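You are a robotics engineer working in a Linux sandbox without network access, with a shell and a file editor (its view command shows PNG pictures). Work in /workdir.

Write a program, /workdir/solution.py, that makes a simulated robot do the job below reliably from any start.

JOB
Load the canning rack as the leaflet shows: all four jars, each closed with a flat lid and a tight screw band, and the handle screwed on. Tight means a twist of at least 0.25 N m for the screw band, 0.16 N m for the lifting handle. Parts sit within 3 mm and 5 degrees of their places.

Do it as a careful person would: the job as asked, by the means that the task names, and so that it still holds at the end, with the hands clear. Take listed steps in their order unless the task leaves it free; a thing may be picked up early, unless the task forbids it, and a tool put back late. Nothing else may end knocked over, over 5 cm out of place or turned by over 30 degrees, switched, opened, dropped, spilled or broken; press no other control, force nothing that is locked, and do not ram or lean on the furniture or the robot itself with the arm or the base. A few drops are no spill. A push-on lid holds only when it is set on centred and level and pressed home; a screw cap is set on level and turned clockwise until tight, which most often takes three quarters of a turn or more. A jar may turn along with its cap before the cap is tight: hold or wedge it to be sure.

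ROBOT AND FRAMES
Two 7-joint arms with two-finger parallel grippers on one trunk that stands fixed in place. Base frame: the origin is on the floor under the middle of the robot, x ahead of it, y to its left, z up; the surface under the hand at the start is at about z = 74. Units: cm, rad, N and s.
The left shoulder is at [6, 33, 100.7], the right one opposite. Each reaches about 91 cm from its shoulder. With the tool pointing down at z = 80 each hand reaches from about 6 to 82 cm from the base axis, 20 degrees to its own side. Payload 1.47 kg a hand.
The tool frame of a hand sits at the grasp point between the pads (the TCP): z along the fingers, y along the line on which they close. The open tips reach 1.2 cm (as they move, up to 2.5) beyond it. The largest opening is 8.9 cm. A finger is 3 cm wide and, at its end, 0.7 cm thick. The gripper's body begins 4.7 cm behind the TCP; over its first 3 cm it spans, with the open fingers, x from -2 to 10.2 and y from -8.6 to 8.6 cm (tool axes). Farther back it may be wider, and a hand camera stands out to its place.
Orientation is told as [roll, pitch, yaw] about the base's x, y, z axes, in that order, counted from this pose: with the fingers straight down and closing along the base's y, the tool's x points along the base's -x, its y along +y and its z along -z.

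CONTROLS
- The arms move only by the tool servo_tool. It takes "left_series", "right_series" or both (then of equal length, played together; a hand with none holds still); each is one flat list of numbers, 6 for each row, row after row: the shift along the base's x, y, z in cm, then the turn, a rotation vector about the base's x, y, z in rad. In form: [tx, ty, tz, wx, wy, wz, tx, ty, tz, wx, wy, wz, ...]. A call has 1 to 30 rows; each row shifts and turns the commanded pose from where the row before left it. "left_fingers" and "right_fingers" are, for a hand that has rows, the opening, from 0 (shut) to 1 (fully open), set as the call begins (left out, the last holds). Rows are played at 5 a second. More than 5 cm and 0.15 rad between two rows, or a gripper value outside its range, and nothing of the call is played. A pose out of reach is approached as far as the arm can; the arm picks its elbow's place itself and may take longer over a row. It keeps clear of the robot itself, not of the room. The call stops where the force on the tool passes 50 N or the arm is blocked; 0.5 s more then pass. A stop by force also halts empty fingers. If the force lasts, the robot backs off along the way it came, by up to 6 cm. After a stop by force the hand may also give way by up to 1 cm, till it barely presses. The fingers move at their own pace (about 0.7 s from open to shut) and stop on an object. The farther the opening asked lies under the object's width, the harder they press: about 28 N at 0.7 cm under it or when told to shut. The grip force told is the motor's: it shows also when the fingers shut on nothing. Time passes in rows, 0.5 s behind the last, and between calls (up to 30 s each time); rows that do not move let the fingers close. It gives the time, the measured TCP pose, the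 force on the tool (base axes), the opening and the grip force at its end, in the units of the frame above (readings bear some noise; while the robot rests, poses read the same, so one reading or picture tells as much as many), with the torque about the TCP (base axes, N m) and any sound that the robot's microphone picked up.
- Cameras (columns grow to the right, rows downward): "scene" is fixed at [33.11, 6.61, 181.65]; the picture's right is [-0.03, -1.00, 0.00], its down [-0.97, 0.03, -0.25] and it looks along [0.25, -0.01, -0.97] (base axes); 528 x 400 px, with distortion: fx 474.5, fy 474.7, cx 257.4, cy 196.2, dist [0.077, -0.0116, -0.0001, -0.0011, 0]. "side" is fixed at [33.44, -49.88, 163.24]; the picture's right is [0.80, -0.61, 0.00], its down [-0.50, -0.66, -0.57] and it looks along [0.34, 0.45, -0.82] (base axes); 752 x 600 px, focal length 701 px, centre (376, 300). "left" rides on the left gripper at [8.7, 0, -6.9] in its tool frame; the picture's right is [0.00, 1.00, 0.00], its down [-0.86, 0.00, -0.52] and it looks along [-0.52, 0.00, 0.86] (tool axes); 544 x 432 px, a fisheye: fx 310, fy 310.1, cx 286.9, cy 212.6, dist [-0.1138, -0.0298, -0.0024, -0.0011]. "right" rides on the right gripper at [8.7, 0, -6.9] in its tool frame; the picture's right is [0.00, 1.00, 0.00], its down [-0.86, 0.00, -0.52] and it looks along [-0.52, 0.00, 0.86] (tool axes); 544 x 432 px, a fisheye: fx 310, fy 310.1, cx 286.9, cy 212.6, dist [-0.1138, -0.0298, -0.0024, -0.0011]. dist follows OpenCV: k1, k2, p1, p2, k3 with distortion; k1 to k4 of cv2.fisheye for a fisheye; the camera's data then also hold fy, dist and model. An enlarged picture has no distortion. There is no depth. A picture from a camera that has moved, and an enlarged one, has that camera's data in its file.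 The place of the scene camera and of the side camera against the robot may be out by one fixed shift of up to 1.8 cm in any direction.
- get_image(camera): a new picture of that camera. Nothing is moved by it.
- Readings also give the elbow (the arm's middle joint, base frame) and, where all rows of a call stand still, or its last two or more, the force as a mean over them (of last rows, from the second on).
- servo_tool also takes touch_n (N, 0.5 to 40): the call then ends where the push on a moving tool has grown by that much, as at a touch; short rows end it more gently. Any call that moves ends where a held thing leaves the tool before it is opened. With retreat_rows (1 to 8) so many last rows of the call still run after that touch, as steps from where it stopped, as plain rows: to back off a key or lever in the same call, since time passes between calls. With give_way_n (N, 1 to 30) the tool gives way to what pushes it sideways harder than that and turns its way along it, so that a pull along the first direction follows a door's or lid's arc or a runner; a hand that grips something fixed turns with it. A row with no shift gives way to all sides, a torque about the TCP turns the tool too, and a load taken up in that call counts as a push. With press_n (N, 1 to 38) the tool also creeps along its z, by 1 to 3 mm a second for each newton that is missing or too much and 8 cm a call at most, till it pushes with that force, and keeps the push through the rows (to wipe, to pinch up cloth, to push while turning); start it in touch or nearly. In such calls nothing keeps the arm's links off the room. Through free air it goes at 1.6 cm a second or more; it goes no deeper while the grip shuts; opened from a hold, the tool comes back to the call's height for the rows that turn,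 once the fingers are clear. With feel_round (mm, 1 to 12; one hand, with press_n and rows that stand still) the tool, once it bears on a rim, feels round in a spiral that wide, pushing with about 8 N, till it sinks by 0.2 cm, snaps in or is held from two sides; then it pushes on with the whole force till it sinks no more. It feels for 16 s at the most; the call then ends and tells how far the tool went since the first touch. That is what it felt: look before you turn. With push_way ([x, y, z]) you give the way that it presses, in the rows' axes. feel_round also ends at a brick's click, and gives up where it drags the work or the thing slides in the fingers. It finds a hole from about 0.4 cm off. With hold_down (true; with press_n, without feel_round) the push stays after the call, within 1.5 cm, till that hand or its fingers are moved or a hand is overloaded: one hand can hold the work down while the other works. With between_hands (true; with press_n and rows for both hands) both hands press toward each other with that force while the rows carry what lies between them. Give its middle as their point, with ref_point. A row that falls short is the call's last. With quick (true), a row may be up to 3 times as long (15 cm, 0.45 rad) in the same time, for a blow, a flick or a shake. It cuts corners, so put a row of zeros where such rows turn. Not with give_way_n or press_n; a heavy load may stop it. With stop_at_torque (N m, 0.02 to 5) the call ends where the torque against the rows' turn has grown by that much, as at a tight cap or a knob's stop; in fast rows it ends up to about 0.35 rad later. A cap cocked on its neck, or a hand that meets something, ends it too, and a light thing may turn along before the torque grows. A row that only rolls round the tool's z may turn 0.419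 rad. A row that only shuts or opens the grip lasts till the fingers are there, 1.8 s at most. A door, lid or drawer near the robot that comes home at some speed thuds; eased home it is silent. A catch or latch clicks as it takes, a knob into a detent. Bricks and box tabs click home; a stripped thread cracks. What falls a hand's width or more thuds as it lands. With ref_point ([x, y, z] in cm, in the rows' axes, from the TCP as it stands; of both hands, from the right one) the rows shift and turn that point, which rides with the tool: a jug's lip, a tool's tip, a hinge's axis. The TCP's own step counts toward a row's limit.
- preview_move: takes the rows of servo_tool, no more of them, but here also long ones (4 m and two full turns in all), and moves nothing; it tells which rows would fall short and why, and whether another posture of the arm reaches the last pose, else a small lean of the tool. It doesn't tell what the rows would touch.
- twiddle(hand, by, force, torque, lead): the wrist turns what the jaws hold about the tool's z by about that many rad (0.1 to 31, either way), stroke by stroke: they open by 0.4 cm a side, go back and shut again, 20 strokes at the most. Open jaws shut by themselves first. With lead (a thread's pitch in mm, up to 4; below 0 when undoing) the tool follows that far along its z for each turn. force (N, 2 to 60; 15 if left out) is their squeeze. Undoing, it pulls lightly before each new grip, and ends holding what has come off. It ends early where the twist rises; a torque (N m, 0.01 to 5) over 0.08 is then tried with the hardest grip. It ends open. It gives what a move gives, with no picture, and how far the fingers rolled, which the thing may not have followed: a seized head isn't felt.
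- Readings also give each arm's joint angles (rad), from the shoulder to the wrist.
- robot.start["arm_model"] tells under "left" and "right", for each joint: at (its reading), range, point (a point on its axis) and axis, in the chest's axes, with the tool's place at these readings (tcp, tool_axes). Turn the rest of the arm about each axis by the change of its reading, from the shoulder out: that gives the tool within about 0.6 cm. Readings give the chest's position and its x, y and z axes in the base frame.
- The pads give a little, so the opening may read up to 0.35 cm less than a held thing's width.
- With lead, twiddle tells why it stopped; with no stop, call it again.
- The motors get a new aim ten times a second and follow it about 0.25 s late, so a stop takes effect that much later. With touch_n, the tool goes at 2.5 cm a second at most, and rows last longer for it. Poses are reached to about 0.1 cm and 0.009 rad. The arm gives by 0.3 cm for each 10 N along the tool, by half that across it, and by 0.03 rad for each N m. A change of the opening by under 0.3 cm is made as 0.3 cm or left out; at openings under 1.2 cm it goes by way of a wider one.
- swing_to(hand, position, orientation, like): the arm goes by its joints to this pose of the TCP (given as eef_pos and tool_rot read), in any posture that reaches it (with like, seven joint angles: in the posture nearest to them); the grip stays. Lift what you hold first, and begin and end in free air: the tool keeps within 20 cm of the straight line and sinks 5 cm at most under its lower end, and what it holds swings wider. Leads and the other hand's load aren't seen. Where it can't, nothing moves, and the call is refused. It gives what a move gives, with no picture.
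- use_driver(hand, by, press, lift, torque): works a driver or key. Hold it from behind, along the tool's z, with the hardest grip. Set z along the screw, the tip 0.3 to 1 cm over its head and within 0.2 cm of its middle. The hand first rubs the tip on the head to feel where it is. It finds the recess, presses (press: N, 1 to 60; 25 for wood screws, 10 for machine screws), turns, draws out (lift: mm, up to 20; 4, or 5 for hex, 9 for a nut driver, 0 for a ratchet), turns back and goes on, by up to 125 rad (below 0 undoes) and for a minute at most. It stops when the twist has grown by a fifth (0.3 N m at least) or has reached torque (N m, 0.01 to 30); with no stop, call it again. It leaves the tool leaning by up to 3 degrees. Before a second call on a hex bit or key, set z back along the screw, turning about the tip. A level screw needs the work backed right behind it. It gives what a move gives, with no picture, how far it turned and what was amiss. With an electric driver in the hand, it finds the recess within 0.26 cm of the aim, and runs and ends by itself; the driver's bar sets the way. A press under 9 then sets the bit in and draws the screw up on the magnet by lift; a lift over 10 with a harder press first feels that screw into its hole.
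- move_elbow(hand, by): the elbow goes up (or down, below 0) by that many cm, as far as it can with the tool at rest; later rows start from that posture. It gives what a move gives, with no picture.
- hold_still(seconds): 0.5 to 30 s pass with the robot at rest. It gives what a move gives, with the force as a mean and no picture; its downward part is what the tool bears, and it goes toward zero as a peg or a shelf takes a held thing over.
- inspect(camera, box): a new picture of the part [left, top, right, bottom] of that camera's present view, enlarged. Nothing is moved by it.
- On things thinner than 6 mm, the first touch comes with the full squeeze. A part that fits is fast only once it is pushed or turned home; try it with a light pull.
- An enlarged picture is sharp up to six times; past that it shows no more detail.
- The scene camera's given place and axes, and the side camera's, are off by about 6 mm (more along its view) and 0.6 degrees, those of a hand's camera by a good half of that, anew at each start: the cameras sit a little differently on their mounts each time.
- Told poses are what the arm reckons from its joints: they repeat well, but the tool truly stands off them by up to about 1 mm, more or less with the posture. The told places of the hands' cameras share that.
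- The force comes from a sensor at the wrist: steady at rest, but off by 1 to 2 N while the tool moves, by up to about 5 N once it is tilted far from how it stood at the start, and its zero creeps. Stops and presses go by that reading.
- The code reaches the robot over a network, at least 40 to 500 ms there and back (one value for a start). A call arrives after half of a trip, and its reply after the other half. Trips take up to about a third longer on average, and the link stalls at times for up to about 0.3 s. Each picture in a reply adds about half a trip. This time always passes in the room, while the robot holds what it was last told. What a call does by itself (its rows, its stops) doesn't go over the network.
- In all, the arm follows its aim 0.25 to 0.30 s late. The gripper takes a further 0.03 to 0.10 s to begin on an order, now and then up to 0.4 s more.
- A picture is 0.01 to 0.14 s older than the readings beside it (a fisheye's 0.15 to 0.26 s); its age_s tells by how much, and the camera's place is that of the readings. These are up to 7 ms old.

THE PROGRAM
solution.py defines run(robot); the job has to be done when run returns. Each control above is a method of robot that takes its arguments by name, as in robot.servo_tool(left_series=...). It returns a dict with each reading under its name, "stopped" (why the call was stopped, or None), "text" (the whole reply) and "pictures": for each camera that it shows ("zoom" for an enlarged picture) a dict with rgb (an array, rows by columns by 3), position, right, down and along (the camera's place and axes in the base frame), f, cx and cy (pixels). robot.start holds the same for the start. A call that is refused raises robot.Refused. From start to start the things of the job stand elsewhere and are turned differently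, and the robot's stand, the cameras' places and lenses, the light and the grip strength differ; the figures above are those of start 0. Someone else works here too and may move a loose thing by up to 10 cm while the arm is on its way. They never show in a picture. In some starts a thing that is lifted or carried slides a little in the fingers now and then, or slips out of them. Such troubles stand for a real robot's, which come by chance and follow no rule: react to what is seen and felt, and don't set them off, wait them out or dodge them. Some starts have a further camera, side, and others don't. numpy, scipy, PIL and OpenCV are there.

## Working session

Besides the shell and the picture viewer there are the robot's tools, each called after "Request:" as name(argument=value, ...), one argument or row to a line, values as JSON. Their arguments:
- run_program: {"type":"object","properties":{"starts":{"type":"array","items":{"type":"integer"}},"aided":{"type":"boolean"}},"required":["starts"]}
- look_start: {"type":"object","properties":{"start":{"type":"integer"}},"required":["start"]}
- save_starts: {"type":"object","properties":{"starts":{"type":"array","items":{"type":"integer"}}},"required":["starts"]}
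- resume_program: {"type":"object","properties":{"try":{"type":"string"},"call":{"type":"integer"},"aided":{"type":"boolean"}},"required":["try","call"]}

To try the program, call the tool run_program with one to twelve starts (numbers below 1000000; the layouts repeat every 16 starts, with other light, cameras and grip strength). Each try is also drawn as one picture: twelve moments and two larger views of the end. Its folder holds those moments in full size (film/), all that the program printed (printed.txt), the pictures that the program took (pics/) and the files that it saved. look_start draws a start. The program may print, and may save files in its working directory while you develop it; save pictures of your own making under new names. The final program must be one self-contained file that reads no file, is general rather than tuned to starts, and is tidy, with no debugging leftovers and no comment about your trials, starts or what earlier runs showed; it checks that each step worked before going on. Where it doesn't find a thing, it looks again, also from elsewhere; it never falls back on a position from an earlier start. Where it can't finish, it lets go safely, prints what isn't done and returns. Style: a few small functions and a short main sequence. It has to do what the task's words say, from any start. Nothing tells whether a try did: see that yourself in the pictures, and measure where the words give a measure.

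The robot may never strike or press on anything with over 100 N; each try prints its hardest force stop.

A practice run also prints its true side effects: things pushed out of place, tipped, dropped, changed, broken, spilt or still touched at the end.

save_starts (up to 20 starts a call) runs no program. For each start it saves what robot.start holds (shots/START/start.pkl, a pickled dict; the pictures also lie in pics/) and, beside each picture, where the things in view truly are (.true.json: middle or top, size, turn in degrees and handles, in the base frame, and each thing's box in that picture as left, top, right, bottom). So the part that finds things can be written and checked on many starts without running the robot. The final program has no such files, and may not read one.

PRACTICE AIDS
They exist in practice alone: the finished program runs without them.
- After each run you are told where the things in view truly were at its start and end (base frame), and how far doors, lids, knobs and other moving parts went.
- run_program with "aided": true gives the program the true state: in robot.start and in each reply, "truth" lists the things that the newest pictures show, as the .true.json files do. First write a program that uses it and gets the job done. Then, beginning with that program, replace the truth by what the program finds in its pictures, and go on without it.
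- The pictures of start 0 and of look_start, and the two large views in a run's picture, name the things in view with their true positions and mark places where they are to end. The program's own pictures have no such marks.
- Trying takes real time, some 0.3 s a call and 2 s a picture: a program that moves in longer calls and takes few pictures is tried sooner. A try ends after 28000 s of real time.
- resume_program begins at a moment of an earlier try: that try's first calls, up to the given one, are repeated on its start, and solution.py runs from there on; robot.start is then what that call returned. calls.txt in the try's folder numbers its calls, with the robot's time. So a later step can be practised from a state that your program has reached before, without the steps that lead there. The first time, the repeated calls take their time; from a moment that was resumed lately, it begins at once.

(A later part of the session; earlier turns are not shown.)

```bash
cd /workdir; ls; wc -l dev/main.py; cat dev/main.py
```

```text
dev
pics
runs
shots
solution.py
start0
v
901 dev/main.py
"""Load the canning rack: four jars, four flat lids, four screw bands, then the lifting handle."""
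from collections import namedtuple

import cv2
import numpy as np
from scipy.ndimage import gaussian_filter1d, map_coordinates, maximum_filter
from scipy.optimize import least_squares
from scipy.spatial import cKDTree
from scipy.spatial.transform import Rotation as Rot

TABLE = 74.0
PEGS = TABLE + 2.0             # the lids lie on the pegs of a wooden stand
PLATE = TABLE + 0.9            # top of the rack's plate
PITCH = 1.245                  # of the holes in that plate
JAR_TOP = PLATE + 6.6          # mouth of a jar that stands in its cup
LEAN = 0.45                    # the fingers lean outward: more reach, and the camera looks down
WEDGE = 0.28, 5.0              # tilt and sideways push that jam a jar in its cup
CAMERA = np.array([8.7, 0.0, -6.9])
MIDDLE = np.array([60.0, 0.0, TABLE])
HOME = np.diag([-1.0, 1.0, -1.0])
UP = np.array([0.0, 0.0, 1.0])
STILL = [0.0] * 6

# bite: height of the fingertips over the part's underside; wide, shut: finger openings;
# rest: height of its underside on the rack before it is screwed; over: the same just before it is lowered;
# proud: how far above its rest the lowering may end
Part = namedtuple("Part", "name width height bite wide shut rest over proud")
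JAR = Part("canning jar", 5.55, 6.6, 2.9, 7.4, 0.0, PLATE, PLATE + 2.8, 0.8)
LID = Part("flat lid", 4.45, 0.4, -0.55, 6.0, 4.0, JAR_TOP - 0.2, JAR_TOP + 1.4, 0.9)
BAND = Part("screw band", 5.3, 1.4, 0.2, 6.8, 0.0, JAR_TOP - 0.5, JAR_TOP + 1.6, 0.4)
HANDLE = Part("lifting handle", 2.95, 13.3, 10.4, 4.8, 0.0, PLATE + 0.45, PLATE + 2.6, 0.7)

# face: radii between which the top has the part's tint; rings: radii of its edges; least: score that counts;
# top, held: circles (see fit_circles) seen from above, and in the fingers; slide: how far it may slip in them
Look = namedtuple("Look", "face rings least top held slide")
LOOKS = {
    JAR: Look((0, 1.6), (1.9,), 0.6, [(1.9, 6.6, 0)], [(1.95, 6.6, 1), (2.05, 5.72, -1)], 0.3),
    LID: Look((1.0, 2.2), (1.87, 2.28), 0.58, [(1.87, 0.4, 0)], [(1.87, 0.4, 0), (2.23, 0.3, 0)], 0.0),
    BAND: Look((2.05, 2.55), (1.92, 2.66), 0.55, [(1.92, 1.4, 0), (2.66, 1.4, 0)],
               [(1.92, 1.35, 0), (2.7, 1.3, -1), (2.7, 0, 1)], 0.3),
    HANDLE: Look((0, 1.2), (1.4,), 0.62, [(1.4, 13.3, 0)], [(1.9, 0.2, 0), (1.1, 0.4, 1)], 0.0),
}

# a part on its side: height of its axis, distances along that from its middle to its foot and to the grip, width there
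Lying = namedtuple("Lying", "axis foot grip width")
LYING = {JAR: Lying(2.6, -3.0, 0.2, 5.55), HANDLE: Lying(1.8, -5.9, 1.7, 1.0)}


class Trouble(Exception):
    """A step did not work."""


# ---------------------------------------------------------------- geometry

def turn(axis, angle):
    return Rot.from_rotvec(np.asarray(axis, float) * angle).as_matrix()


def way(heading):
    return np.array([np.cos(heading), np.sin(heading), 0.0])


def bearing(v):
    return np.arctan2(v[1], v[0])


def apart(a, b):
    return np.hypot(a[0] - b[0], a[1] - b[1])


def at(p, z):
    return np.array([p[0], p[1], z], float)


def line_distance(p, a, b):
    """Distance on the table from the point p to the stretch from a to b."""
    p, stretch = (p - a)[:2], (b - a)[:2]
    return apart(p, stretch * np.clip(p @ stretch / max(stretch @ stretch, 1e-9), 0, 1))


def attitude(heading, lean):
    """Tool axes with the camera toward the heading and the fingers leaning that way."""
    return turn(UP, heading) @ turn([0, 1, 0], -lean) @ np.diag([1.0, -1.0, -1.0])


def rows_through(poses, step):
    """Rows for servo_tool that lead from the first pose through the others and come to rest."""
    rows = []
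    for (p0, R0), (p1, R1) in zip(poses, poses[1:]):
        row = np.r_[p1 - p0, Rot.from_matrix(R1 @ R0.T).as_rotvec()]
        count = int(np.ceil(max(np.linalg.norm(row[:3]) / step, np.linalg.norm(row[3:]) / 0.14, 1e-6)))
        rows += [row / count] * count
    return rows + [STILL]


def grasp_pose(part, base, heading, lean=LEAN):
    """Tool pose that puts the low corners of the fingertips beside an upright part."""
    tip = np.interp(part.width, [3, 4.5, 5.4, 7], [2.45, 2.33, 2.2, 1.85])
    ahead = 1.5 * np.cos(lean) - tip * np.sin(lean) - 0.4
    z = max(base[2] + part.bite, TABLE) + tip * np.cos(lean) + 1.5 * np.sin(lean)
    return at(base, z) + ahead * way(heading), attitude(heading, lean)


def lying_poses(part, middle, heading, outward, shift):
    """Tool poses on a lying part: the one from which it can be stood up, then far-reaching ones, shifted along it."""
    along = heading if np.cos(heading - outward) > 0 else heading + np.pi
    near = middle + shift * way(along) * (part is HANDLE)
    grips = [(middle + LYING[part].grip * way(heading), attitude(heading, -LEAN))]
    grips += [(near, turn(way(outward - np.pi / 2), lean) @ attitude(along, 0)) for lean in (0.0, 0.15, 0.3)]
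    grips += [(near, attitude(along, lean)) for lean in (0.5, 0.8)]
    poses = []
    for point, R in grips:
        tips = -2.45 * R[2, 2] + 1.5 * abs(R[2, 0]) + 2.2 * abs(R[2, 1])
        poses.append((point + R[:, 2] * (tips - 1.45) / R[2, 2], R))
    return poses


# ---------------------------------------------------------------- seeing

class View:
    """A picture and its camera, put right by the small shift and turn of the camera's mount."""

    def __init__(self, picture, mount=STILL):
        axes = np.array([picture["right"], picture["down"], picture["along"]], float)
        self.picture = picture
        self.position = picture["position"] + np.array(mount[:3]) @ axes
        self.axes = Rot.from_rotvec(mount[3:]).as_matrix().T @ axes

    def project(self, points):
        lens = self.picture
        x, y, z = np.moveaxis((points - self.position) @ self.axes.T, -1, 0)
        k, off = lens.get("dist", [0] * 5), np.hypot(x, y) + 1e-9
        if lens.get("model") == "fisheye":
            angle = np.arctan2(off, z)
            scale = angle * np.polyval([*k[3::-1], 1], np.minimum(angle, 1.2) ** 2) / off
            u, v = x * scale, y * scale
        else:
            u, v = x / z, y / z
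            r2 = np.minimum(u * u + v * v, 2)
            scale = np.polyval([k[4], k[1], k[0], 1], r2)
            u, v = (u * scale + 2 * k[2] * u * v + k[3] * (r2 + 2 * u * u),
                    v * scale + 2 * k[3] * u * v + k[2] * (r2 + 2 * v * v))
        return np.stack([lens["f"] * u + lens["cx"], lens.get("fy", lens["f"]) * v + lens["cy"]], -1)

    def colours(self, points):
        """The colours seen at a two-dimensional array of points, scaled so that the table is a middle grey."""
        rgb = self.picture["rgb"]
        sample = rgb[::8, ::8].reshape(-1, 3)
        grey = np.median(sample[sample.min(-1) > 0.5 * np.percentile(sample, 70)], axis=0)
        seen = cv2.remap(rgb, np.float32(self.project(points)), None, cv2.INTER_CUBIC, borderValue=grey.tolist())
        return np.float32(seen * (128 / grey))

    def light(self, points):
        return np.log(self.colours(points).mean(-1) + 10)


def level_grid(centre, half, step):
    """Points of a level square round the centre, rows along x and columns along y."""
    count = round(half / step)
    i, j = np.mgrid[-count:count + 1, -count:count + 1] * step
    return centre + np.stack([i, j, 0 * i], -1)


def peaks(score, grid, spacing, least):
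    """Places of the local maxima of a score over a grid, the best first."""
    tops = (score == maximum_filter(score, spacing)) & (score > least)
    tops[[0, -1]] = tops[:, [0, -1]] = False
    i, j = np.nonzero(tops)
    places, values, step = grid[i, j], score[i, j], grid[1, 0, 0] - grid[0, 0, 0]
    for axis, (di, dj) in enumerate(np.eye(2, dtype=int)):
        before, after = score[i - di, j - dj], score[i + di, j + dj]
        places[:, axis] += step * (after - before) / (2 * (2 * values - before - after) + 1e-9)
    return places[np.argsort(-values)]


def ring_mean(image, inner, outer, step):
    """For each pixel, the mean of the image between two distances from it."""
    distance = np.linalg.norm(level_grid(np.zeros(3), outer, step), axis=-1)
    ring = np.float32((distance >= inner) & (distance <= outer))
    return cv2.filter2D(np.float32(image), -1, ring / ring.sum(), borderType=cv2.BORDER_CONSTANT)


def roundness(colours, radius):
    """For each pixel, how well the edges at that many pixels from it run round it (-1 to 1)."""
    image = cv2.GaussianBlur(np.sqrt(colours), (0, 0), 1.0)
    slope = sum(unit * part for unit, part in zip((1, 1j), np.gradient(image, axis=(0, 1))))
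    field = (slope ** 2).sum(-1) / ((abs(slope) ** 2).sum(-1) + 0.02)
    i, j = np.mgrid[-int(radius) - 2:int(radius) + 3, -int(radius) - 2:int(radius) + 3]
    ring = np.maximum(1.2 - abs(np.hypot(i, j) - radius), 0)
    kernel = ring * np.exp(2j * np.arctan2(j, i)) / ring.sum()
    return sum(cv2.filter2D(np.float32(f(field)), -1, f(kernel), borderType=cv2.BORDER_CONSTANT)
               for f in (np.real, np.imag))


def tint(colours, part):
    """Where a picture has the colour of that kind of part: jam red, gold, steel grey or black."""
    red, green, blue = np.moveaxis(colours, -1, 0)
    if part is JAR:
        return red - green > 0.38 * (red + 10)
    if part is BAND:
        return (green - blue > 0.34 * (green + 10)) & (red > green)
    if part is LID:
        return (red - blue < 0.2 * (red + 10)) & (green > 30)
    return (colours.max(-1) < 45) & (red - blue < 10)


def spots(view, part, centre, half, least, step=0.1):
    """Undersides of the upright parts of one kind that rest at the centre's height, the clearest first."""
    grid = level_grid(centre + part.height * UP, half + 3, step)
    colours = view.colours(grid)
    share = ring_mean(tint(colours, part), *LOOKS[part].face, step)
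    edges = np.mean([roundness(colours, radius / step) for radius in LOOKS[part].rings], axis=0)
    return list(peaks(edges + np.minimum(share - 0.85, 0), grid, round(4 / step), least) - part.height * UP)


def fit_circles(view, circles, base, slide=0.0):
    """Refine a part's place by its circles; returns the place and how clear the circles are there.

    A circle is a radius, a height and the half that is seen: the near one (1), the far one (-1) or both (0).
    """
    facing = bearing(view.position - base)
    rims = np.array([[*way(angle + facing), *(radius * way(angle + facing) + height * UP)]
                     for radius, height, half in circles
                     for angle in np.arange(0, 2 * np.pi, 0.1 / radius) if half * np.cos(angle) >= 0])
    normals, offsets, place, stiff = rims[:, :3], rims[:, 3:], np.array(base, float), 0.3 / (slide + 1e-6)
    for width in (0.16, 0.12, 0.1, 0.08, 0.08, 0.08, 0.08, 0.08):
        span = np.linspace(-2.5, 2.5, 21) * width
        profiles = np.sqrt(view.colours(place + offsets[:, None] + span[:, None] * normals[:, None]))
        energy = (np.gradient(profiles, span, axis=1) ** 2).sum(-1) * np.exp(-(span / width) ** 2 / 2)
        weight = np.sqrt(energy.mean(1) / (energy.mean(1) + 10))
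        misses = 1.3 * (energy @ span) / (energy.sum(1) + 1e-6)
        rays = place + offsets - view.position
        effect = np.c_[normals[:, :2], -(rays * normals).sum(1) / rays[:, 2]]
        place += np.linalg.lstsq(np.r_[effect * weight[:, None], [stiff * UP]],
                                 np.r_[misses * weight, stiff * (base[2] - place[2])], rcond=None)[0]
    return place, weight.mean()


def held_place(view, part, guess):
    """Where the underside of the part in the fingers is; it may have slid along them."""
    look, along = LOOKS[part], way(bearing(view.position - guess))
    fits = [fit_circles(view, look.held, guess + shift * along, look.slide) for shift in np.linspace(-0.75, 0.75, 7)]
    return max(fits, key=lambda fit: fit[1] - 0.03 * apart(fit[0], guess))[0]


def lid_level(view, place):
    """The height of a loose lid: on its peg if the stand's wood shows round it, else on the table."""
    ring = np.array([[radius * way(angle) for angle in np.arange(0, 6.2, 0.1)] for radius in (2.8, 3.1, 3.4)])
    return PEGS if tint(view.colours(at(place, PEGS - 1) + ring), LID).mean() < 0.62 else TABLE


def lying_handles(view, centre, half):
    """Dark knobs with a straight, bright rod on them, the clearest first: each handle's middle and heading."""
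    grid = level_grid(at(centre, TABLE + 1.6), half, 0.15)
    dark = np.clip((75 - view.colours(grid).max(-1)) / 30, 0, 1)
    blobs = ring_mean(dark, 0, 1.7, 0.15) - 2 * ring_mean(dark, 2.5, 3.2, 0.15)
    headings = np.arange(0, 2 * np.pi, 0.02)
    fan = np.multiply.outer(np.exp(1j * headings), np.linspace(2.6, 8.4, 20)[:, None] + 1j * np.linspace(-1.6, 1.6, 33))
    strips = np.stack([fan.real, fan.imag, 0 * fan.real], -1).reshape(len(fan), -1, 3)
    found = []
    for knob in peaks(cv2.GaussianBlur(blobs, (0, 0), 1.5), grid, 21, 0.48):
        light = view.light(knob + strips).reshape(fan.shape)
        middle, left, right = light[..., 11:22], light[..., :1], light[..., -1:]
        contrast = (abs(middle - (left + right) / 2) - abs(left - right) / 2).mean(-1) * (middle.mean(-1) > 3.8)
        rod = np.percentile(contrast, 30, axis=1)
        edges = abs(np.median(np.gradient(light, axis=2), axis=1))
        sharp = gaussian_filter1d(np.sqrt(edges[:, 9:16].mean(1) * edges[:, 17:24].mean(1)), 2, mode="wrap")
        if rod.max() > 0.1:
            heading = headings[np.argmax(sharp * (np.cos(headings - headings[rod.argmax()]) > 0.98))]
            found.append((knob + 5.9 * way(heading), heading + np.pi))
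    return found


def lying_jars(view, centre, half):
    """Jam-red patches, each matched with the outline of a lying jar: its middle and the heading of its mouth."""
    grid = level_grid(at(centre, TABLE + 3.2), half, 0.15)
    red, green, blue = np.moveaxis(view.colours(grid), -1, 0)
    jam = np.clip(8 * (red - green - abs(green - blue)) / (red + 10) - 0.5, 0, 1)
    jam = cv2.morphologyEx(jam, cv2.MORPH_CLOSE, np.ones((5, 5)))
    headings = np.arange(0, 2 * np.pi, 0.1)
    turned = np.multiply.outer(np.exp(-1j * headings), level_grid(np.zeros(3), 4, 0.15) @ [1, 1j, 0])
    outlines = abs(turned.imag) < np.interp(turned.real, [-2.9, -2.8, 1.6, 2.1, 2.6, 2.7], [0, 2.5, 2.5, 1.8, 1.8, 0])
    found = []
    for middle in peaks(cv2.GaussianBlur(jam, (0, 0), 11), grid, 31, 0.55):
        patch = cv2.getRectSubPix(jam, (67, 67), tuple((middle - grid[0, 0])[1::-1] / 0.15))
        scores = [cv2.matchTemplate(patch, outline, cv2.TM_CCOEFF_NORMED).max() for outline in np.float32(outlines)]
        found.append((middle, headings[np.argmax(scores)]))
    return found


def clutter(view):
    """Points of the table at which the picture shows the edge of something."""
    grid = level_grid(MIDDLE, 62, 0.4)
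    return grid[np.hypot(*np.gradient(cv2.GaussianBlur(view.light(grid), (0, 0), 1))) > 0.04][:, :2]
< truncated lines 304-635 >
...de in (1, -1)]
            room = min([apart(finger, q) - radius for finger in fingers for q, radius in others] + [3.0])
            return room - 0.3 * abs(offset) - 9 * (not hand.reaches(p + 2 * UP, R))
        return hand.outward(base) + max(np.arange(-0.75, 0.8, 0.25), key=merit)

    def grip(self, hand, part, base, heading, lean=LEAN):
        """Close on an upright part that was just looked at; True if it is held."""
        p, R = grasp_pose(part, base, heading, lean)
        if hand.close_on(base[2] + part.height + 3.6, p, R, part.shut) and hand.holds(part.width):
            return True
        hand.let_go(part.width)
        return False

    def pick(self, hand, part, base, lean):
        """Take a loose part, or correct its place in the list; returns its underside in the tool frame, or None."""
        heading = self.heading_for(hand, part, base, lean)
        seen = self.find(self.look_down(hand, base, part.wide, heading, lean), part, base)
        self.loose[part] = [p for p in self.loose[part] if p is not base]
        if seen is not None:
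            if apart(seen, base) < 2.5 and self.grip(hand, part, seen, heading, lean):
                return hand.R.T @ (seen - hand.p) * [1, 0, 1]
            self.loose[part].append(seen)
        return None

    def carry(self, hand, part, hold, goal, R):
        """Bring the held part's underside to the goal, as low as the jars on the way allow."""
        start = hand.point(hold)
        clear = len(self.jars()) + (part is JAR) == 4 and all(line_distance(p, start, goal) > 7.5 for p in self.jars())
        z = max(TABLE + 3.7 if clear else JAR_TOP + 1.6, goal[2], start[2] + 1)
        lift = hand.p + (z - start[2]) * UP
        hand.move((lift, hand.R), (at(goal, z) - R @ hold, R), (goal - R @ hold, R), step=3.0)
        return not hand.stopped and hand.holds(part.width)

    def set_down(self, hand, part, hold, lean, taker):
        """Put the held part on a free place from which the taker can fetch it."""
        spot = self.free_spot(hand.p, hand, taker)
        self.carry(hand, part, hold, spot + 1.5 * UP, attitude(hand.outward(spot), lean))
        if hand.holds(part.width):
            hand.lower(hand.point(hold)[2] - TABLE + 0.7)
        self.loose[part].append(at(hand.point(hold), TABLE))
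        hand.let_go(part.width)

    def seat(self, hand, part, cup, hold, lean):
        """Line the held part up with its place by sight and lower it; True if it went home."""
        heading, under = hand.outward(self.place_of(part, cup)), {LID: JAR, BAND: LID}.get(part)
        R, aside = attitude(heading, lean), -5.8 * way(heading) * bool(under)
        for _ in range(4):
            expected = self.place_of(part, cup)
            if not self.carry(hand, part, hold, at(expected, part.over) + aside, R):
                break
            view = hand.look()
            self.find_rack(view, 0.2)
            goal = self.find(view, under, self.place_of(under, cup)) if under else self.place_of(part, cup)
            if goal is None or apart(goal, expected) > 2:
                continue
            hold[:] = hand.R.T @ (held_place(view, part, hand.point(hold)) - hand.p)
            hand.move((at(goal, part.over) - R @ hold, R), step=2.0)
            hand.lower(part.over - part.rest + 0.5)
            if hand.point(hold)[2] > part.rest + part.proud and part is not LID:
                hand.press([STILL] * 5, 6, feel_round=3)
            if hand.point(hold)[2] < part.rest + part.proud:
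                return True
        return False

    def centre_lid(self, cup):
        """Pinch a lid that lies askew on its jar, from two sides in turn, till it is on the middle."""
        hand = self.nearest_hand(self.place_of(LID, cup))
        for side in (1, -1) * 3:
            base = self.place_of(LID, cup)
            heading = hand.outward(base) + side * min(hand.swivel(LID, base), 0.8)
            self.travel(hand, at(base, self.floor), attitude(heading, LEAN), 8.0)
            if self.grip(hand, LID, base, heading):
                hand.let_go(LID.width)
            seen = self.find_on_rack(hand, LID, cup)
            if seen is None or apart(seen, self.place_of(LID, cup)) < 0.3:
                return seen
        raise Trouble("a flat lid lies askew on its jar")

    def place(self, hand, part, cup, hold, lean):
        """Put the held part on the rack and look at it there; True if it sits as it should."""
        if not self.seat(hand, part, cup, hold, lean) and hand.holds(part.width):
            self.set_down(hand, part, hold, lean, hand)
            self.find_rack(self.look_down(hand, self.place_of(part, cup), part.wide, lean=lean))
            return False
        hand.let_go(part.width)
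        seen = self.find_on_rack(hand, part, cup, lean=lean)
        if part is LID and seen is not None and apart(seen, self.place_of(part, cup)) > 0.3:
            seen = self.centre_lid(cup)
        if seen is not None and apart(seen, self.place_of(part, cup)) < 0.5:
            return True
        if seen is not None and part is not JAR:
            self.loose[part].append(seen)
        return False

    def install(self, part, cup):
        """Fetch one part, by way of the other hand if need be, and put it in its place."""
        views = self.outlooks()
        for _ in range(14):
            if len(self.jars()) < 4 or not self.loose[part]:
                self.loose[part] += [self.stand(part, views)] if part in LYING else self.search(part, views)
            goal = self.place_of(part, cup)
            base = min(self.loose[part], key=lambda p: apart(p, goal))
            able = [hand for hand in self.hands if hand.lean_for(part, base, goal)]
            hand = min(able, key=lambda h: max(apart(h.shoulder, base), apart(h.shoulder, goal)),
                       default=self.nearest_hand(base))
            lean = hand.lean_for(part, base, goal if able else base) or 0.95
            hold = self.pick(hand, part, base, lean)
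            if hold is not None and not able:
                self.set_down(hand, part, hold, lean, self.nearest_hand(goal))
            elif hold is not None and self.place(hand, part, cup, hold, lean):
                self.fitted[part].append(cup)
                return
        raise Trouble(f"a {part.name} could not be put in its place")

    # ---- the lying handle, and jars that have fallen

    def stand(self, part, views):
        """Find a further part and work on it till it stands in the open; returns where it stands."""
        places = []
        for _ in range(14):
            places = places or self.search(part, views)
            place = at(places.pop(0), TABLE)
            view = self.look_down(self.nearest_hand(place), place, 8.9, rise=4)
            standing = self.find(view, part, place) if self.in_the_open(place) else None
            if standing is not None and apart(standing, place) < 1:
                return standing
            fallen = self.fallen(view, part, place, 18)
            if fallen:
                places = [self.lift(part, *fallen[0])]
            elif standing is not None:
                places.insert(0, standing)
        raise Trouble(f"a {part.name} could not be stood up")

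    def lift(self, part, middle, heading):
        """Stand a lying part up, or first lay it in a better place; returns its new place."""
        hand, lying, from_rack = self.nearest_hand(middle), LYING[part], apart(middle, self.rack)
        middle = at(middle, TABLE + lying.axis + 2.1 * (from_rack < 11))
        poses = lying_poses(part, middle, heading, hand.outward(middle), (-1.5, 2.5, -2.5, 0.5)[self.misses % 4])
        able = [hand.reaches(p, R) and hand.reaches(p + 10 * UP, R) for p, R in poses[:-1]] + [True]
        able[0] &= apart(middle + 10 * way(heading), self.rack) > 16 and from_rack > 16 and not self.misses
        p, R = poses[able.index(True)]
        self.make_room(hand)
        hand.swing(at(p - 3 * way(hand.outward(p)), TABLE + 22), R)
        hand.move((at(p, TABLE + 16), R), gap=lying.width + 2.2)
        held = hand.close_on(p[2] + 6, p, R, 0.0, short=1.1) and hand.holds(lying.width, slack=1.4)
        self.misses = 0 if held else self.misses + 1
        if held:
            if not (able[0] and hand.holds(lying.width) and hand.p[2] < p[2] + 0.4):
                self.lay_across(hand, part, heading)
            elif (spot := self.stand_up(hand, part, middle + lying.foot * way(heading))) is not None:
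                return spot
        place = hand.p
        hand.let_go(lying.width + 0.7)
        self.park(hand)
        return place

    def lay_across(self, hand, part, heading):
        """Lay the held part on a free place nearby, across the line to the shoulder."""
        p, R, spot = hand.p, hand.R, self.free_spot(hand.p, hand, hand, reach=57, berth=28)
        z = p[2] + (9 if part is JAR or line_distance(self.rack, p, spot) < 18 else 4)
        across = turn(UP, (hand.outward(spot) - heading) % np.pi - np.pi / 2) @ R
        if hand.move((at(p, z), R), (at(spot, z), across), (at(spot, p[2] + 1), across), step=3.0):
            hand.lower(5.0)

    def stand_up(self, hand, part, foot):
        """Turn the held part upright and leave it on a free place; returns that place, or None if it was lost."""
        spot = self.free_spot(hand.p, hand, self.nearest_hand(self.rack))
        hold, out = hand.R.T @ (foot + 0.1 * UP - hand.p), hand.outward(spot)
        ahead, upright = hand.outward(hand.p), attitude(out, np.pi / 2 - LEAN + 0.03)
        near = at(hand.shoulder + 50 * way(ahead), TABLE + 15)
        hand.move((hand.p + 9 * UP, hand.R), (near, hand.R), (near, attitude(ahead + hand.roll / 2, -LEAN)),
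                  (near, attitude(ahead, -LEAN)), *[(spot + z * UP - upright @ hold, upright) for z in (10, 2.5)],
                  step=3.0)
        if not hand.holds(LYING[part].width):
            return None
        hand.lower(4.0)
        hand.play([STILL], gap=part.width + 2.6)
        back = hand.p - 7 * way(out) + 2 * UP
        hand.move((back, upright), (at(back, TABLE + 20), attitude(out, LEAN)), step=2.0)
        return spot

    # ---- screwing

    def regrip(self, hand, part, cup, heading):
        """Grip a part on its thread; returns where it is."""
        for _ in range(3):
            seen = self.find_on_rack(hand, part, cup, heading)
            if seen is not None and self.grip(hand, part, at(seen, part.rest - 0.55), heading):
                return seen
        raise Trouble(f"the {part.name} could not be gripped on its thread")

    def run_down(self, hand, part, cup, turns, limit):
        """Screw a part on in strokes as long as the reach allows, by that many turns or till it resists."""
        while turns > 0:
            base = self.place_of(part, cup)
            half = hand.swivel(part, base)
            self.regrip(hand, part, cup, hand.outward(base) + half)
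            count, start = int(np.ceil(2 * half / 0.14)), hand.roll
            free = hand.press([STILL] * 2 + [[0, 0, 0, 0, 0, -2 * half / count]] * count, 9,
                              give_way_n=2, stop_at_torque=limit)
            # the zero of the torque wanders over a long stroke, so only an early stop counts
            turns = turns - abs(hand.roll - start) / (2 * np.pi) if free or abs(hand.roll - start) > 0.8 else 0
            hand.let_go(part.width)

    def twist(self, hand, part, cup, aim, skew):
        """Twist a part home in small steps, up to the aim; returns the highest twist felt.

        A jar would spin in its cup, so it is tipped and pushed sideways, which wedges it, and set straight afterwards.
        That push points off the rack's middle by the skew, against the twist, so the rack does not creep round.
        """
        base, (tilt, push) = self.place_of(part, cup), WEDGE if part is BAND else (0.0, 0.0)
        heading, hinge = hand.tipping(part, base, tilt, way(bearing(base - self.rack) + skew))
        toward, axis = np.cross(hinge, UP), turn(hinge, tilt) @ UP
        # the sensor's zero depends on the tool's attitude
        self.travel(hand, at(base, self.floor + 2), turn(hinge, tilt) @ attitude(heading, LEAN), part.wide)
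        hand.play([STILL] * 3)
        force, torque, twists = hand.force, hand.torque, [0.0]
        pivot = at(self.regrip(hand, part, cup, heading + 0.25), PLATE + 1.0) + 2.65 * toward
        hand.press([STILL] * 3 + [np.r_[0, 0, 0, hinge * tilt / 7]] * 7, 9, ref_point=(pivot - hand.p).tolist())
        while len(twists) <= 10 and max(twists) < aim and not hand.stopped:
            shift = np.clip(0.02 * (push + (hand.force - force) @ toward), -0.05, 0.08)
            hand.press([np.r_[shift * toward, -0.035 * axis]] * 2 + [STILL] * 2, 9)
            twists.append((hand.torque - torque) @ axis)
        hand.press([np.r_[0, 0, 0, -hinge * tilt / 6]] * 6 + [STILL] * 2, 5, ref_point=(pivot - hand.p).tolist())
        hand.let_go(part.width)
        return max(twists)

    def tighten(self, part, cup, turns, tight):
        """Screw a part on till it bears more than the twist that counts as tight, and see that it sits straight."""
        hand, felt = self.nearest_hand(self.place_of(part, cup)), 0.0
        for margin, skew in zip(np.linspace(0.07, 0.02, 12), (0.9, 0.5, 1.2) * 4):
            if felt < 0.7 * tight:
                self.run_down(hand, part, cup, turns, tight)
            felt = self.twist(hand, part, cup, tight + 0.11, skew)
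            if felt > tight + margin:
                seen = self.find_on_rack(hand, part, cup)
                if seen is not None and apart(seen, self.place_of(part, cup)) < 0.5:
                    return
        raise Trouble(f"the {part.name} did not end tight and straight")

    def withdraw(self, hand):
        """Set down whatever the hand still holds and take it away."""
        if hand.gripping:
            hand.lower(hand.p[2] - TABLE - 3)
            hand.let_go(hand.gap)
        self.park(hand)


def load_rack(job):
    job.survey()
    jars = np.mean(job.loose[JAR], axis=0)
    cups = sorted(range(4), key=lambda cup: -apart(job.place_of(JAR, cup), jars))
    for part in JAR, LID:
        for cup in cups:
            job.install(part, cup)
    for cup in cups:
        job.install(BAND, cup)
        job.tighten(BAND, cup, turns=1.35, tight=0.25)
    job.floor = TABLE + 19
    job.install(HANDLE, 0)
    job.tighten(HANDLE, 0, turns=6, tight=0.16)


def run(robot):
    job = Job(robot)
    try:
        load_rack(job)
    except (Trouble, robot.Refused) as trouble:
        counts = {part.name: (1 if part is HANDLE else 4) - len(cups) for part, cups in job.fitted.items()}
        missing = ", ".join(f"{count} x {name}" for name, count in counts.items() if count)
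        print(f"Not done: {trouble}. Not yet on the rack: {missing or 'nothing'}.")
    for hand in job.hands:
        try:
            job.withdraw(hand)
        except robot.Refused as refusal:
            print(f"The {hand.name} hand could not be parked: {refusal}")
```

```bash
cd /workdir; sed -n 300,640p dev/main.py
```

```text
    return next(iter(peaks(roundness(view.colours(grid), 10.15 / 0.25), grid, 41, 0.46)), None)


def hole_grid(view, guess, trust=0.0):
    """Match the rack's grid of holes: its middle and turn, the holes' steps in the grid and their places."""
    grid = level_grid(at(guess, PLATE), 21, 0.06)
    hole = cv2.GaussianBlur(np.float32(np.hypot(*np.mgrid[-8:9, -8:9]) > 3.7), (0, 0), 0.9)
    holes = peaks(np.pad(cv2.matchTemplate(view.light(grid), hole, cv2.TM_CCOEFF_NORMED), 8), grid, 9, 0.85)
    z = holes @ [1, 1j, 0]
    pitches = PITCH * np.outer(np.linspace(0.92, 1.08, 13), np.exp(1j * np.arange(0, np.pi / 2, 0.01)))
    turned = z / pitches.reshape(-1, 1)
    waves = np.array([np.exp(2j * np.pi * f(turned)).sum(-1) for f in (np.real, np.imag)])
    best = np.argmax(abs(waves).sum(0))
    steps = turned[best] - np.angle(waves[:, best]) @ [1, 1j] / (2 * np.pi)
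    good = abs(steps - np.round(steps)) < 0.2
    if good.sum() < 15:
        return None
    steps, z = np.round(steps[good]), z[good]
    pitch = np.vdot(steps - steps.mean(), z - z.mean()) / (len(z) * steps.var())
    # the middle is the node that has the plate's edge round it and no holes on it or beyond that edge
    nodes = np.round(np.median(steps.real) + 1j * np.median(steps.imag)) + [1, 1j] @ np.mgrid[-7:8, -7:8].reshape(2, -1)
    middles = z.mean() + pitch * (nodes - steps.mean())
    pixels = [(f(middles) - grid[0, 0, k]) / 0.12 for k, f in enumerate((np.real, np.imag))]
    score = map_coordinates(roundness(view.colours(grid[::2, ::2]), 8.15 * abs(pitch) / 0.12), pixels, order=1)
    score -= 0.05 * (abs(abs(steps - nodes[:, None]) - 4) > 3.4).sum(-1)
    score += trust * (abs(middles - complex(*guess[:2])) < 0.5)
    second, node = np.argsort(score)[-2:]
    if score[node] < score[second] + 0.08:
        return None
    return np.array([middles[node].real, middles[node].imag, PLATE]), np.angle(pitch), steps - nodes[node], holes[good]


def camera_mount(pictures, guess):
    """Work out how a hand's camera sits on its mount from views of the rack's holes; None if they don't agree."""
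    grids = [hole_grid(View(picture), guess) for picture in pictures]
    if any(grid is None or apart(grid[0], grids[0][0]) > 2.5 for grid in grids):
        return None
    middle, yaw = grids[0][:2]
    # unknowns: the rack's place and turn, the mount, and the arm's own small error in each picture
    spread = np.r_[9, 9, 1, 0.25, 0.25, 0.4, [0.004] * 3, ([0.05] * 3 + [0.0015] * 3) * len(pictures)]

    def misfit(scaled):
        errors, x = [scaled], scaled * spread
        for picture, (_, own_yaw, steps, holes), sag in zip(pictures, grids, x[9:].reshape(-1, 6)):
            z = PITCH * steps * np.exp(1j * (yaw + x[2] + np.pi / 2 * np.round((own_yaw - yaw) * 2 / np.pi)))
            model = middle + np.c_[x[0] + z.real, x[1] + z.imag, 0 * z.real]
            pixels = View(picture, x[3:9] + sag).project(model) - View(picture).project(holes)
            errors.append(np.arcsinh(pixels.ravel() / 0.3))
        return np.concatenate(errors)
    return (least_squares(misfit, 0 * spread).x * spread)[3:9]


# ---------------------------------------------------------------- one arm

class Hand:
    def __init__(self, robot, name):
        self.robot, self.name = robot, name
        self.side = 1 if name == "left" else -1
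        self.shoulder = np.add(robot.start["chest position"], robot.start["arm_model"][name]["point"][1])
        self.mount = np.zeros(6)
        self.parked = False
        self.read(robot.start)

    def read(self, reply):
        def reading(key):
            return np.array(reply[f"{self.name}_{key}"])
        self.p, self.R = reading("eef_pos"), Rot.from_euler("xyz", reading("tool_rot")).as_matrix() @ HOME
        self.gap, self.gripping = float(reading("finger_gap")), reading("grip_force") > 1.5
        self.force, self.torque = reading("ft_force"), reading("wrist_torque")
        self.roll, self.stopped = self.side * reading("joint angles")[6], reply["stopped"]

    def point(self, hold):
        """Base coordinates of a point given in the tool frame."""
        return self.p + self.R @ hold

    def outward(self, p):
        return bearing(np.subtract(p[:2], self.shoulder[:2]))

    def reaches(self, p, R):
        """True if the wrist stays short of the stretched arm's length."""
        arm = p - 24.7 * R[:, 2] - self.shoulder
        along = arm @ R[:, 2]
        return np.hypot(along, np.linalg.norm(arm - along * R[:, 2]) - 7.6) < 64.2

    def lean_for(self, part, *bases):
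        """The least lean at which the hand can grip the part at all these places, or None."""
        for lean in (LEAN, 0.55, 0.65, 0.8):
            poses = [grasp_pose(part, base, self.outward(base), lean) for base in bases]
            if all(self.reaches(p + rise * UP, R) for p, R in poses for rise in (0, 4)):
                return lean
        return None

    def swivel(self, part, base):
        """How far to either side of outward the hand can turn with the part there in its fingers."""
        for half in 1.4, 1.2, 1.0, 0.8, 0.6:
            if all(self.reaches(*grasp_pose(part, base + UP, self.outward(base) + end)) for end in (half, -half)):
                return half
        return 0.45

    def tipping(self, part, base, tilt, wish):
        """The heading, and the hinge along it, for tipping a part as nearly toward the wished way as reach allows."""
        def merit(option):
            heading, hinge = option
            p, R = grasp_pose(part, base + UP + 2 * np.cross(hinge, UP), heading)
            able = all(self.reaches(p, turn(hinge, tilt + 0.05) @ turn(UP, end) @ R) for end in (0.3, -0.45))
            return 9 * able + tilt * np.cross(hinge, UP) @ wish - 0.03 * abs(heading - self.outward(base))
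        headings = self.outward(base) + np.linspace(-1, 1, 21)
        return max([(heading, side * way(heading)) for heading in headings for side in (1, -1)], key=merit)

    def play(self, rows, gap=None, **how):
        """Run rows; True if nothing stopped them."""
        if gap is not None:
            how[self.name + "_fingers"] = min(float(gap) / 8.9, 1.0)
        for first in range(0, len(rows), 30):
            how[self.name + "_series"] = np.ravel(rows[first:first + 30]).astype(float).tolist()
            self.read(self.robot.servo_tool(**how))
            if self.stopped:
                break
        return not self.stopped

    def move(self, *poses, step=4.0, **how):
        """Go through the poses, and on from the nearest one if the arm falls behind; True if nothing stopped it."""
        for _ in range(3):
            if not self.play(rows_through([(self.p, self.R), *poses], step), **how):
                return False
            distances = [np.linalg.norm(p - self.p) for p, _ in poses]
            if distances[-1] < 1:
                break
            poses = poses[np.argmin(distances):]
        return True

    def swing(self, p, R):
        """Go to a pose in a posture whose wrist is not wound up."""
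        roll = (bearing(R[:, 0]) - self.outward(p) + np.pi) % (2 * np.pi) - np.pi
        like = np.array([-self.side * self.outward(p), 0.1, 0.0, 1.9, 0.0, 1.0, self.side * roll])
        self.read(self.robot.swing_to(hand=self.name, position=p.tolist(), like=like.tolist(),
                                      orientation=Rot.from_matrix(R @ HOME).as_euler("xyz").tolist()))

    def lower(self, depth):
        """Go down gently, till a touch."""
        self.play([[0, 0, -0.2, 0, 0, 0]] * int(np.ceil(max(depth, 0.2) / 0.2)), touch_n=3)

    def press(self, rows, force, **how):
        return self.play(rows, press_n=force, push_way=[0, 0, -1], **how)

    def close_on(self, above, p, R, shut, short=0.0):
        """Come down to a pose, or to a touch at most that far short of it, and shut the fingers; True if it did."""
        self.move((at(p, above), R))
        down = self.move((p, R), step=0.5, touch_n=8) or self.p[2] < p[2] + short and self.play([[0, 0, 0.1, 0, 0, 0]])
        return down and self.play([STILL], gap=shut)

    def holds(self, width, slack=0.4):
        return self.gripping and width - 0.4 < self.gap < width + slack

    def let_go(self, width):
        self.play([STILL] * 3 + [[0, 0, 1.5, 0, 0, 0]] * 2, gap=max(width + 1.3, self.gap + 0.8 * self.gripping))

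    def look(self):
        return View(self.robot.get_image(camera=self.name)["pictures"][self.name], self.mount)


# ---------------------------------------------------------------- the job

class Job:
    def __init__(self, robot):
        self.robot = robot
        self.hands = Hand(robot, "left"), Hand(robot, "right")
        self.floor = TABLE + 13.5          # height at which an empty hand clears everything
        self.rack, self.yaw, self.clutter = None, 0.0, None
        self.misses = 0                    # failed grips in a row on a lying part
        self.loose = {part: [] for part in LOOKS}
        self.fitted = {part: [] for part in LOOKS}

    # ---- getting about

    def nearest_hand(self, p):
        return min(self.hands, key=lambda hand: apart(hand.shoulder, p))

    def place_of(self, part, cup):
        offset = 0 if part is HANDLE else 6.63 * way(self.yaw + np.pi / 4 + cup * np.pi / 2)
        return at(self.rack + offset, part.rest)

    def jars(self):
        return self.loose[JAR] + [self.place_of(JAR, cup) for cup in self.fitted[JAR]]

    def in_the_open(self, p):
        within = p[0] > 24 and abs(p[1]) < 60 and apart(p, self.nearest_hand(p).shoulder) < 93
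        return within and apart(p, self.rack) > 11.5

    def park(self, hand):
        if hand.parked:
            return
        if hand.p[2] < TABLE + 22:
            back = hand.p - 6 * way(hand.outward(hand.p)) * (apart(hand.p, hand.shoulder) > 50)
            hand.move((at(hand.p, max(hand.p[2], self.floor)), hand.R), (at(back, TABLE + 25), hand.R))
        hand.swing(np.array([42.0, 48.0 * hand.side, TABLE + 32]), attitude(0.3 * hand.side, LEAN))
        hand.parked = True

    def make_room(self, hand):
        self.park(self.hands[hand is self.hands[0]])
        hand.parked = False

    def travel(self, hand, p, R, gap):
        """Take the empty hand to a pose, over everything on the table."""
        self.make_room(hand)
        if not hand.move((at(hand.p, max(hand.p[2], self.floor)), hand.R), (p, R), gap=gap):
            raise Trouble(f"the {hand.name} hand's way was blocked")

    def look_down(self, hand, point, gap, heading=None, lean=LEAN, rise=0.0):
        """A view from straight above the point."""
        R = attitude(hand.outward(point) if heading is None else heading, lean)
        self.travel(hand, at(point - R @ CAMERA, self.floor + rise), R, gap)
        return hand.look()

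    # ---- finding things

    def outlooks(self):
        """Ever new views of the table: from the fixed cameras, then from the hands, and all that once more."""
        for _ in range(2):
            for camera in [name for name in ("scene", "side") if name in self.robot.start["pictures"]]:
                for hand in self.hands:
                    self.park(hand)
                view = View(self.robot.get_image(camera=camera)["pictures"][camera])
                rack = rack_outline(view)
                if rack is not None and self.rack is not None and apart(rack, self.rack) < 4:
                    view.position += self.rack - rack
                if camera == "scene":
                    self.clutter = cKDTree(clutter(view))
                yield view
            for point in [62, -20], [62, 20], [56, 44], [56, -44], [42, -10]:
                yield self.look_down(self.nearest_hand(point), at(point, TABLE), 8.9, 0.0, 0.55, 17)

    def calibrate(self, hand):
        """Learn how the hand's camera sits from three views of the rack; True if that worked."""
        out = hand.outward(self.rack)
        point = self.rack - max(apart(self.rack, hand.shoulder) - 68, 3) * way(out)
        pictures = [self.look_down(hand, point + 4 * offset * way(out + np.pi / 2), 8.9, out + offset, rise=1).picture
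                    for offset in (-0.9, 0.0, 0.9)]
        mount = camera_mount(pictures, self.rack)
        if mount is not None:
            hand.mount = mount
        return mount is not None and self.find_rack(View(pictures[1], mount))

    def survey(self):
        """Find the rack, set up both hands' cameras on it and find the loose parts."""
        for view in self.outlooks():
            self.rack = rack_outline(view)
            if self.rack is not None and all(self.calibrate(hand) for hand in self.hands):
                break
        else:
            raise Trouble("the rack was not found")
        for part in JAR, LID, BAND:
            self.loose[part] = self.search(part, self.outlooks())

    def upright(self, view, part, centre, half):
        """Rough places of the parts of one kind that the view shows standing in the open."""
        places = spots(view, part, at(centre, PEGS if part is LID else TABLE), half, LOOKS[part].least, 0.15)
        return [p for p in places if self.in_the_open(p)]

    def fallen(self, view, part, centre, half):
        """Middle and heading of the handles that lie, or of the jars that stand neither in the open nor in a cup."""
        if part is JAR:
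            known = self.upright(view, JAR, centre, half) + self.jars()
            return [jar for jar in lying_jars(view, centre, half) if all(apart(jar[0], p) > 3.5 for p in known)]
        return [rod for rod in lying_handles(view, centre, half) if self.in_the_open(rod[0])] if part is HANDLE else []

    def search(self, part, views):
        """Rough places of further loose parts of one kind, from the first of the views that shows any."""
        for view in views:
            places = [p for p, _ in self.fallen(view, part, MIDDLE, 62)] + self.upright(view, part, MIDDLE, 60)
            places = [p for p in places if all(apart(p, known) > 3 for known in self.loose[part])]
            if places:
                return places[:4]
        raise Trouble(f"no {part.name} was found")

    def find_rack(self, view, trust=0.0):
        grid = hole_grid(view, self.rack, trust)
        if grid is not None:
            self.rack = grid[0]
            self.yaw += (grid[1] - self.yaw + np.pi / 4) % (np.pi / 2) - np.pi / 4
        return grid is not None

    def find(self, view, part, guess):
        """The exact place of a part that is on the rack at the guess, or on the table near it; or None."""
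        if self.in_the_open(guess):
            others = [p for p in self.loose[part] if apart(p, guess) > 0]
            places = [p for p in spots(view, part, guess, 12, LOOKS[part].least)
                      if self.in_the_open(p) and all(apart(p, other) > 2.5 for other in others)]
            places = [at(p, lid_level(view, p)) if part is LID else p for p in places]
        else:
            places = [p for p in spots(view, part, guess, 3, 0.42) if apart(p, guess) < 2.5]
        if not places:
            return None
        return fit_circles(view, LOOKS[part].top, min(places, key=lambda p: apart(p, guess)))[0]

    def find_on_rack(self, hand, part, cup, heading=None, lean=LEAN):
        """Look at a part's place on the rack, from higher up if need be; returns where the part is, or None."""
        for rise in 0, 5:
            view = self.look_down(hand, self.place_of(part, cup), part.wide, heading, lean, rise)
            if self.find_rack(view) or rise:
                seen = self.find(view, part, self.place_of(part, cup))
                if seen is not None:
                    return seen
        return None

    def free_spot(self, start, giver, taker, reach=74, berth=20):
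        """A clear place on the table, within the reach of both hands and by the berth away from the rack's middle."""
        grid = np.mgrid[36:77:2.0, -44:45:2.0].reshape(2, -1).T

        def distance(p):
            return np.linalg.norm(grid - p[:2], axis=1)
        crowding = [7 - self.clutter.query(grid)[0], berth - distance(self.rack)]
        crowding += [10 - distance(p) for things in self.loose.values() for p in things]
        strain = [np.max(crowding, axis=0), distance(taker.shoulder) - reach,
                  distance(giver.shoulder) - reach, 52 - distance(giver.shoulder)]
        return at(grid[np.argmin(distance(start) + 30 * np.maximum(strain, 0).sum(axis=0))], TABLE)

    # ---- picking and placing upright parts

    def heading_for(self, hand, part, base, lean):
        """The heading near outward that keeps the fingers off the neighbours."""
        others = [(p, kind.width / 2) for kind, things in self.loose.items() for p in things
                  if p is not base and p[2] + kind.height > base[2] + part.bite]

        def merit(offset):
            p, R = grasp_pose(part, base, hand.outward(base) + offset, lean)
            fingers = [p + side * R[:, 1] * (part.wide / 2 + 0.6) for side in (1, -1)]
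            room = min([apart(finger, q) - radius for finger in fingers for q, radius in others] + [3.0])
            return room - 0.3 * abs(offset) - 9 * (not hand.reaches(p + 2 * UP, R))
        return hand.outward(base) + max(np.arange(-0.75, 0.8, 0.25), key=merit)

    def grip(self, hand, part, base, heading, lean=LEAN):
        """Close on an upright part that was just looked at; True if it is held."""
        p, R = grasp_pose(part, base, heading, lean)
        if hand.close_on(base[2] + part.height + 3.6, p, R, part.shut) and hand.holds(part.width):
            return True
        hand.let_go(part.width)
        return False

    def pick(self, hand, part, base, lean):
        """Take a loose part, or correct its place in the list; returns its underside in the tool frame, or None."""
```

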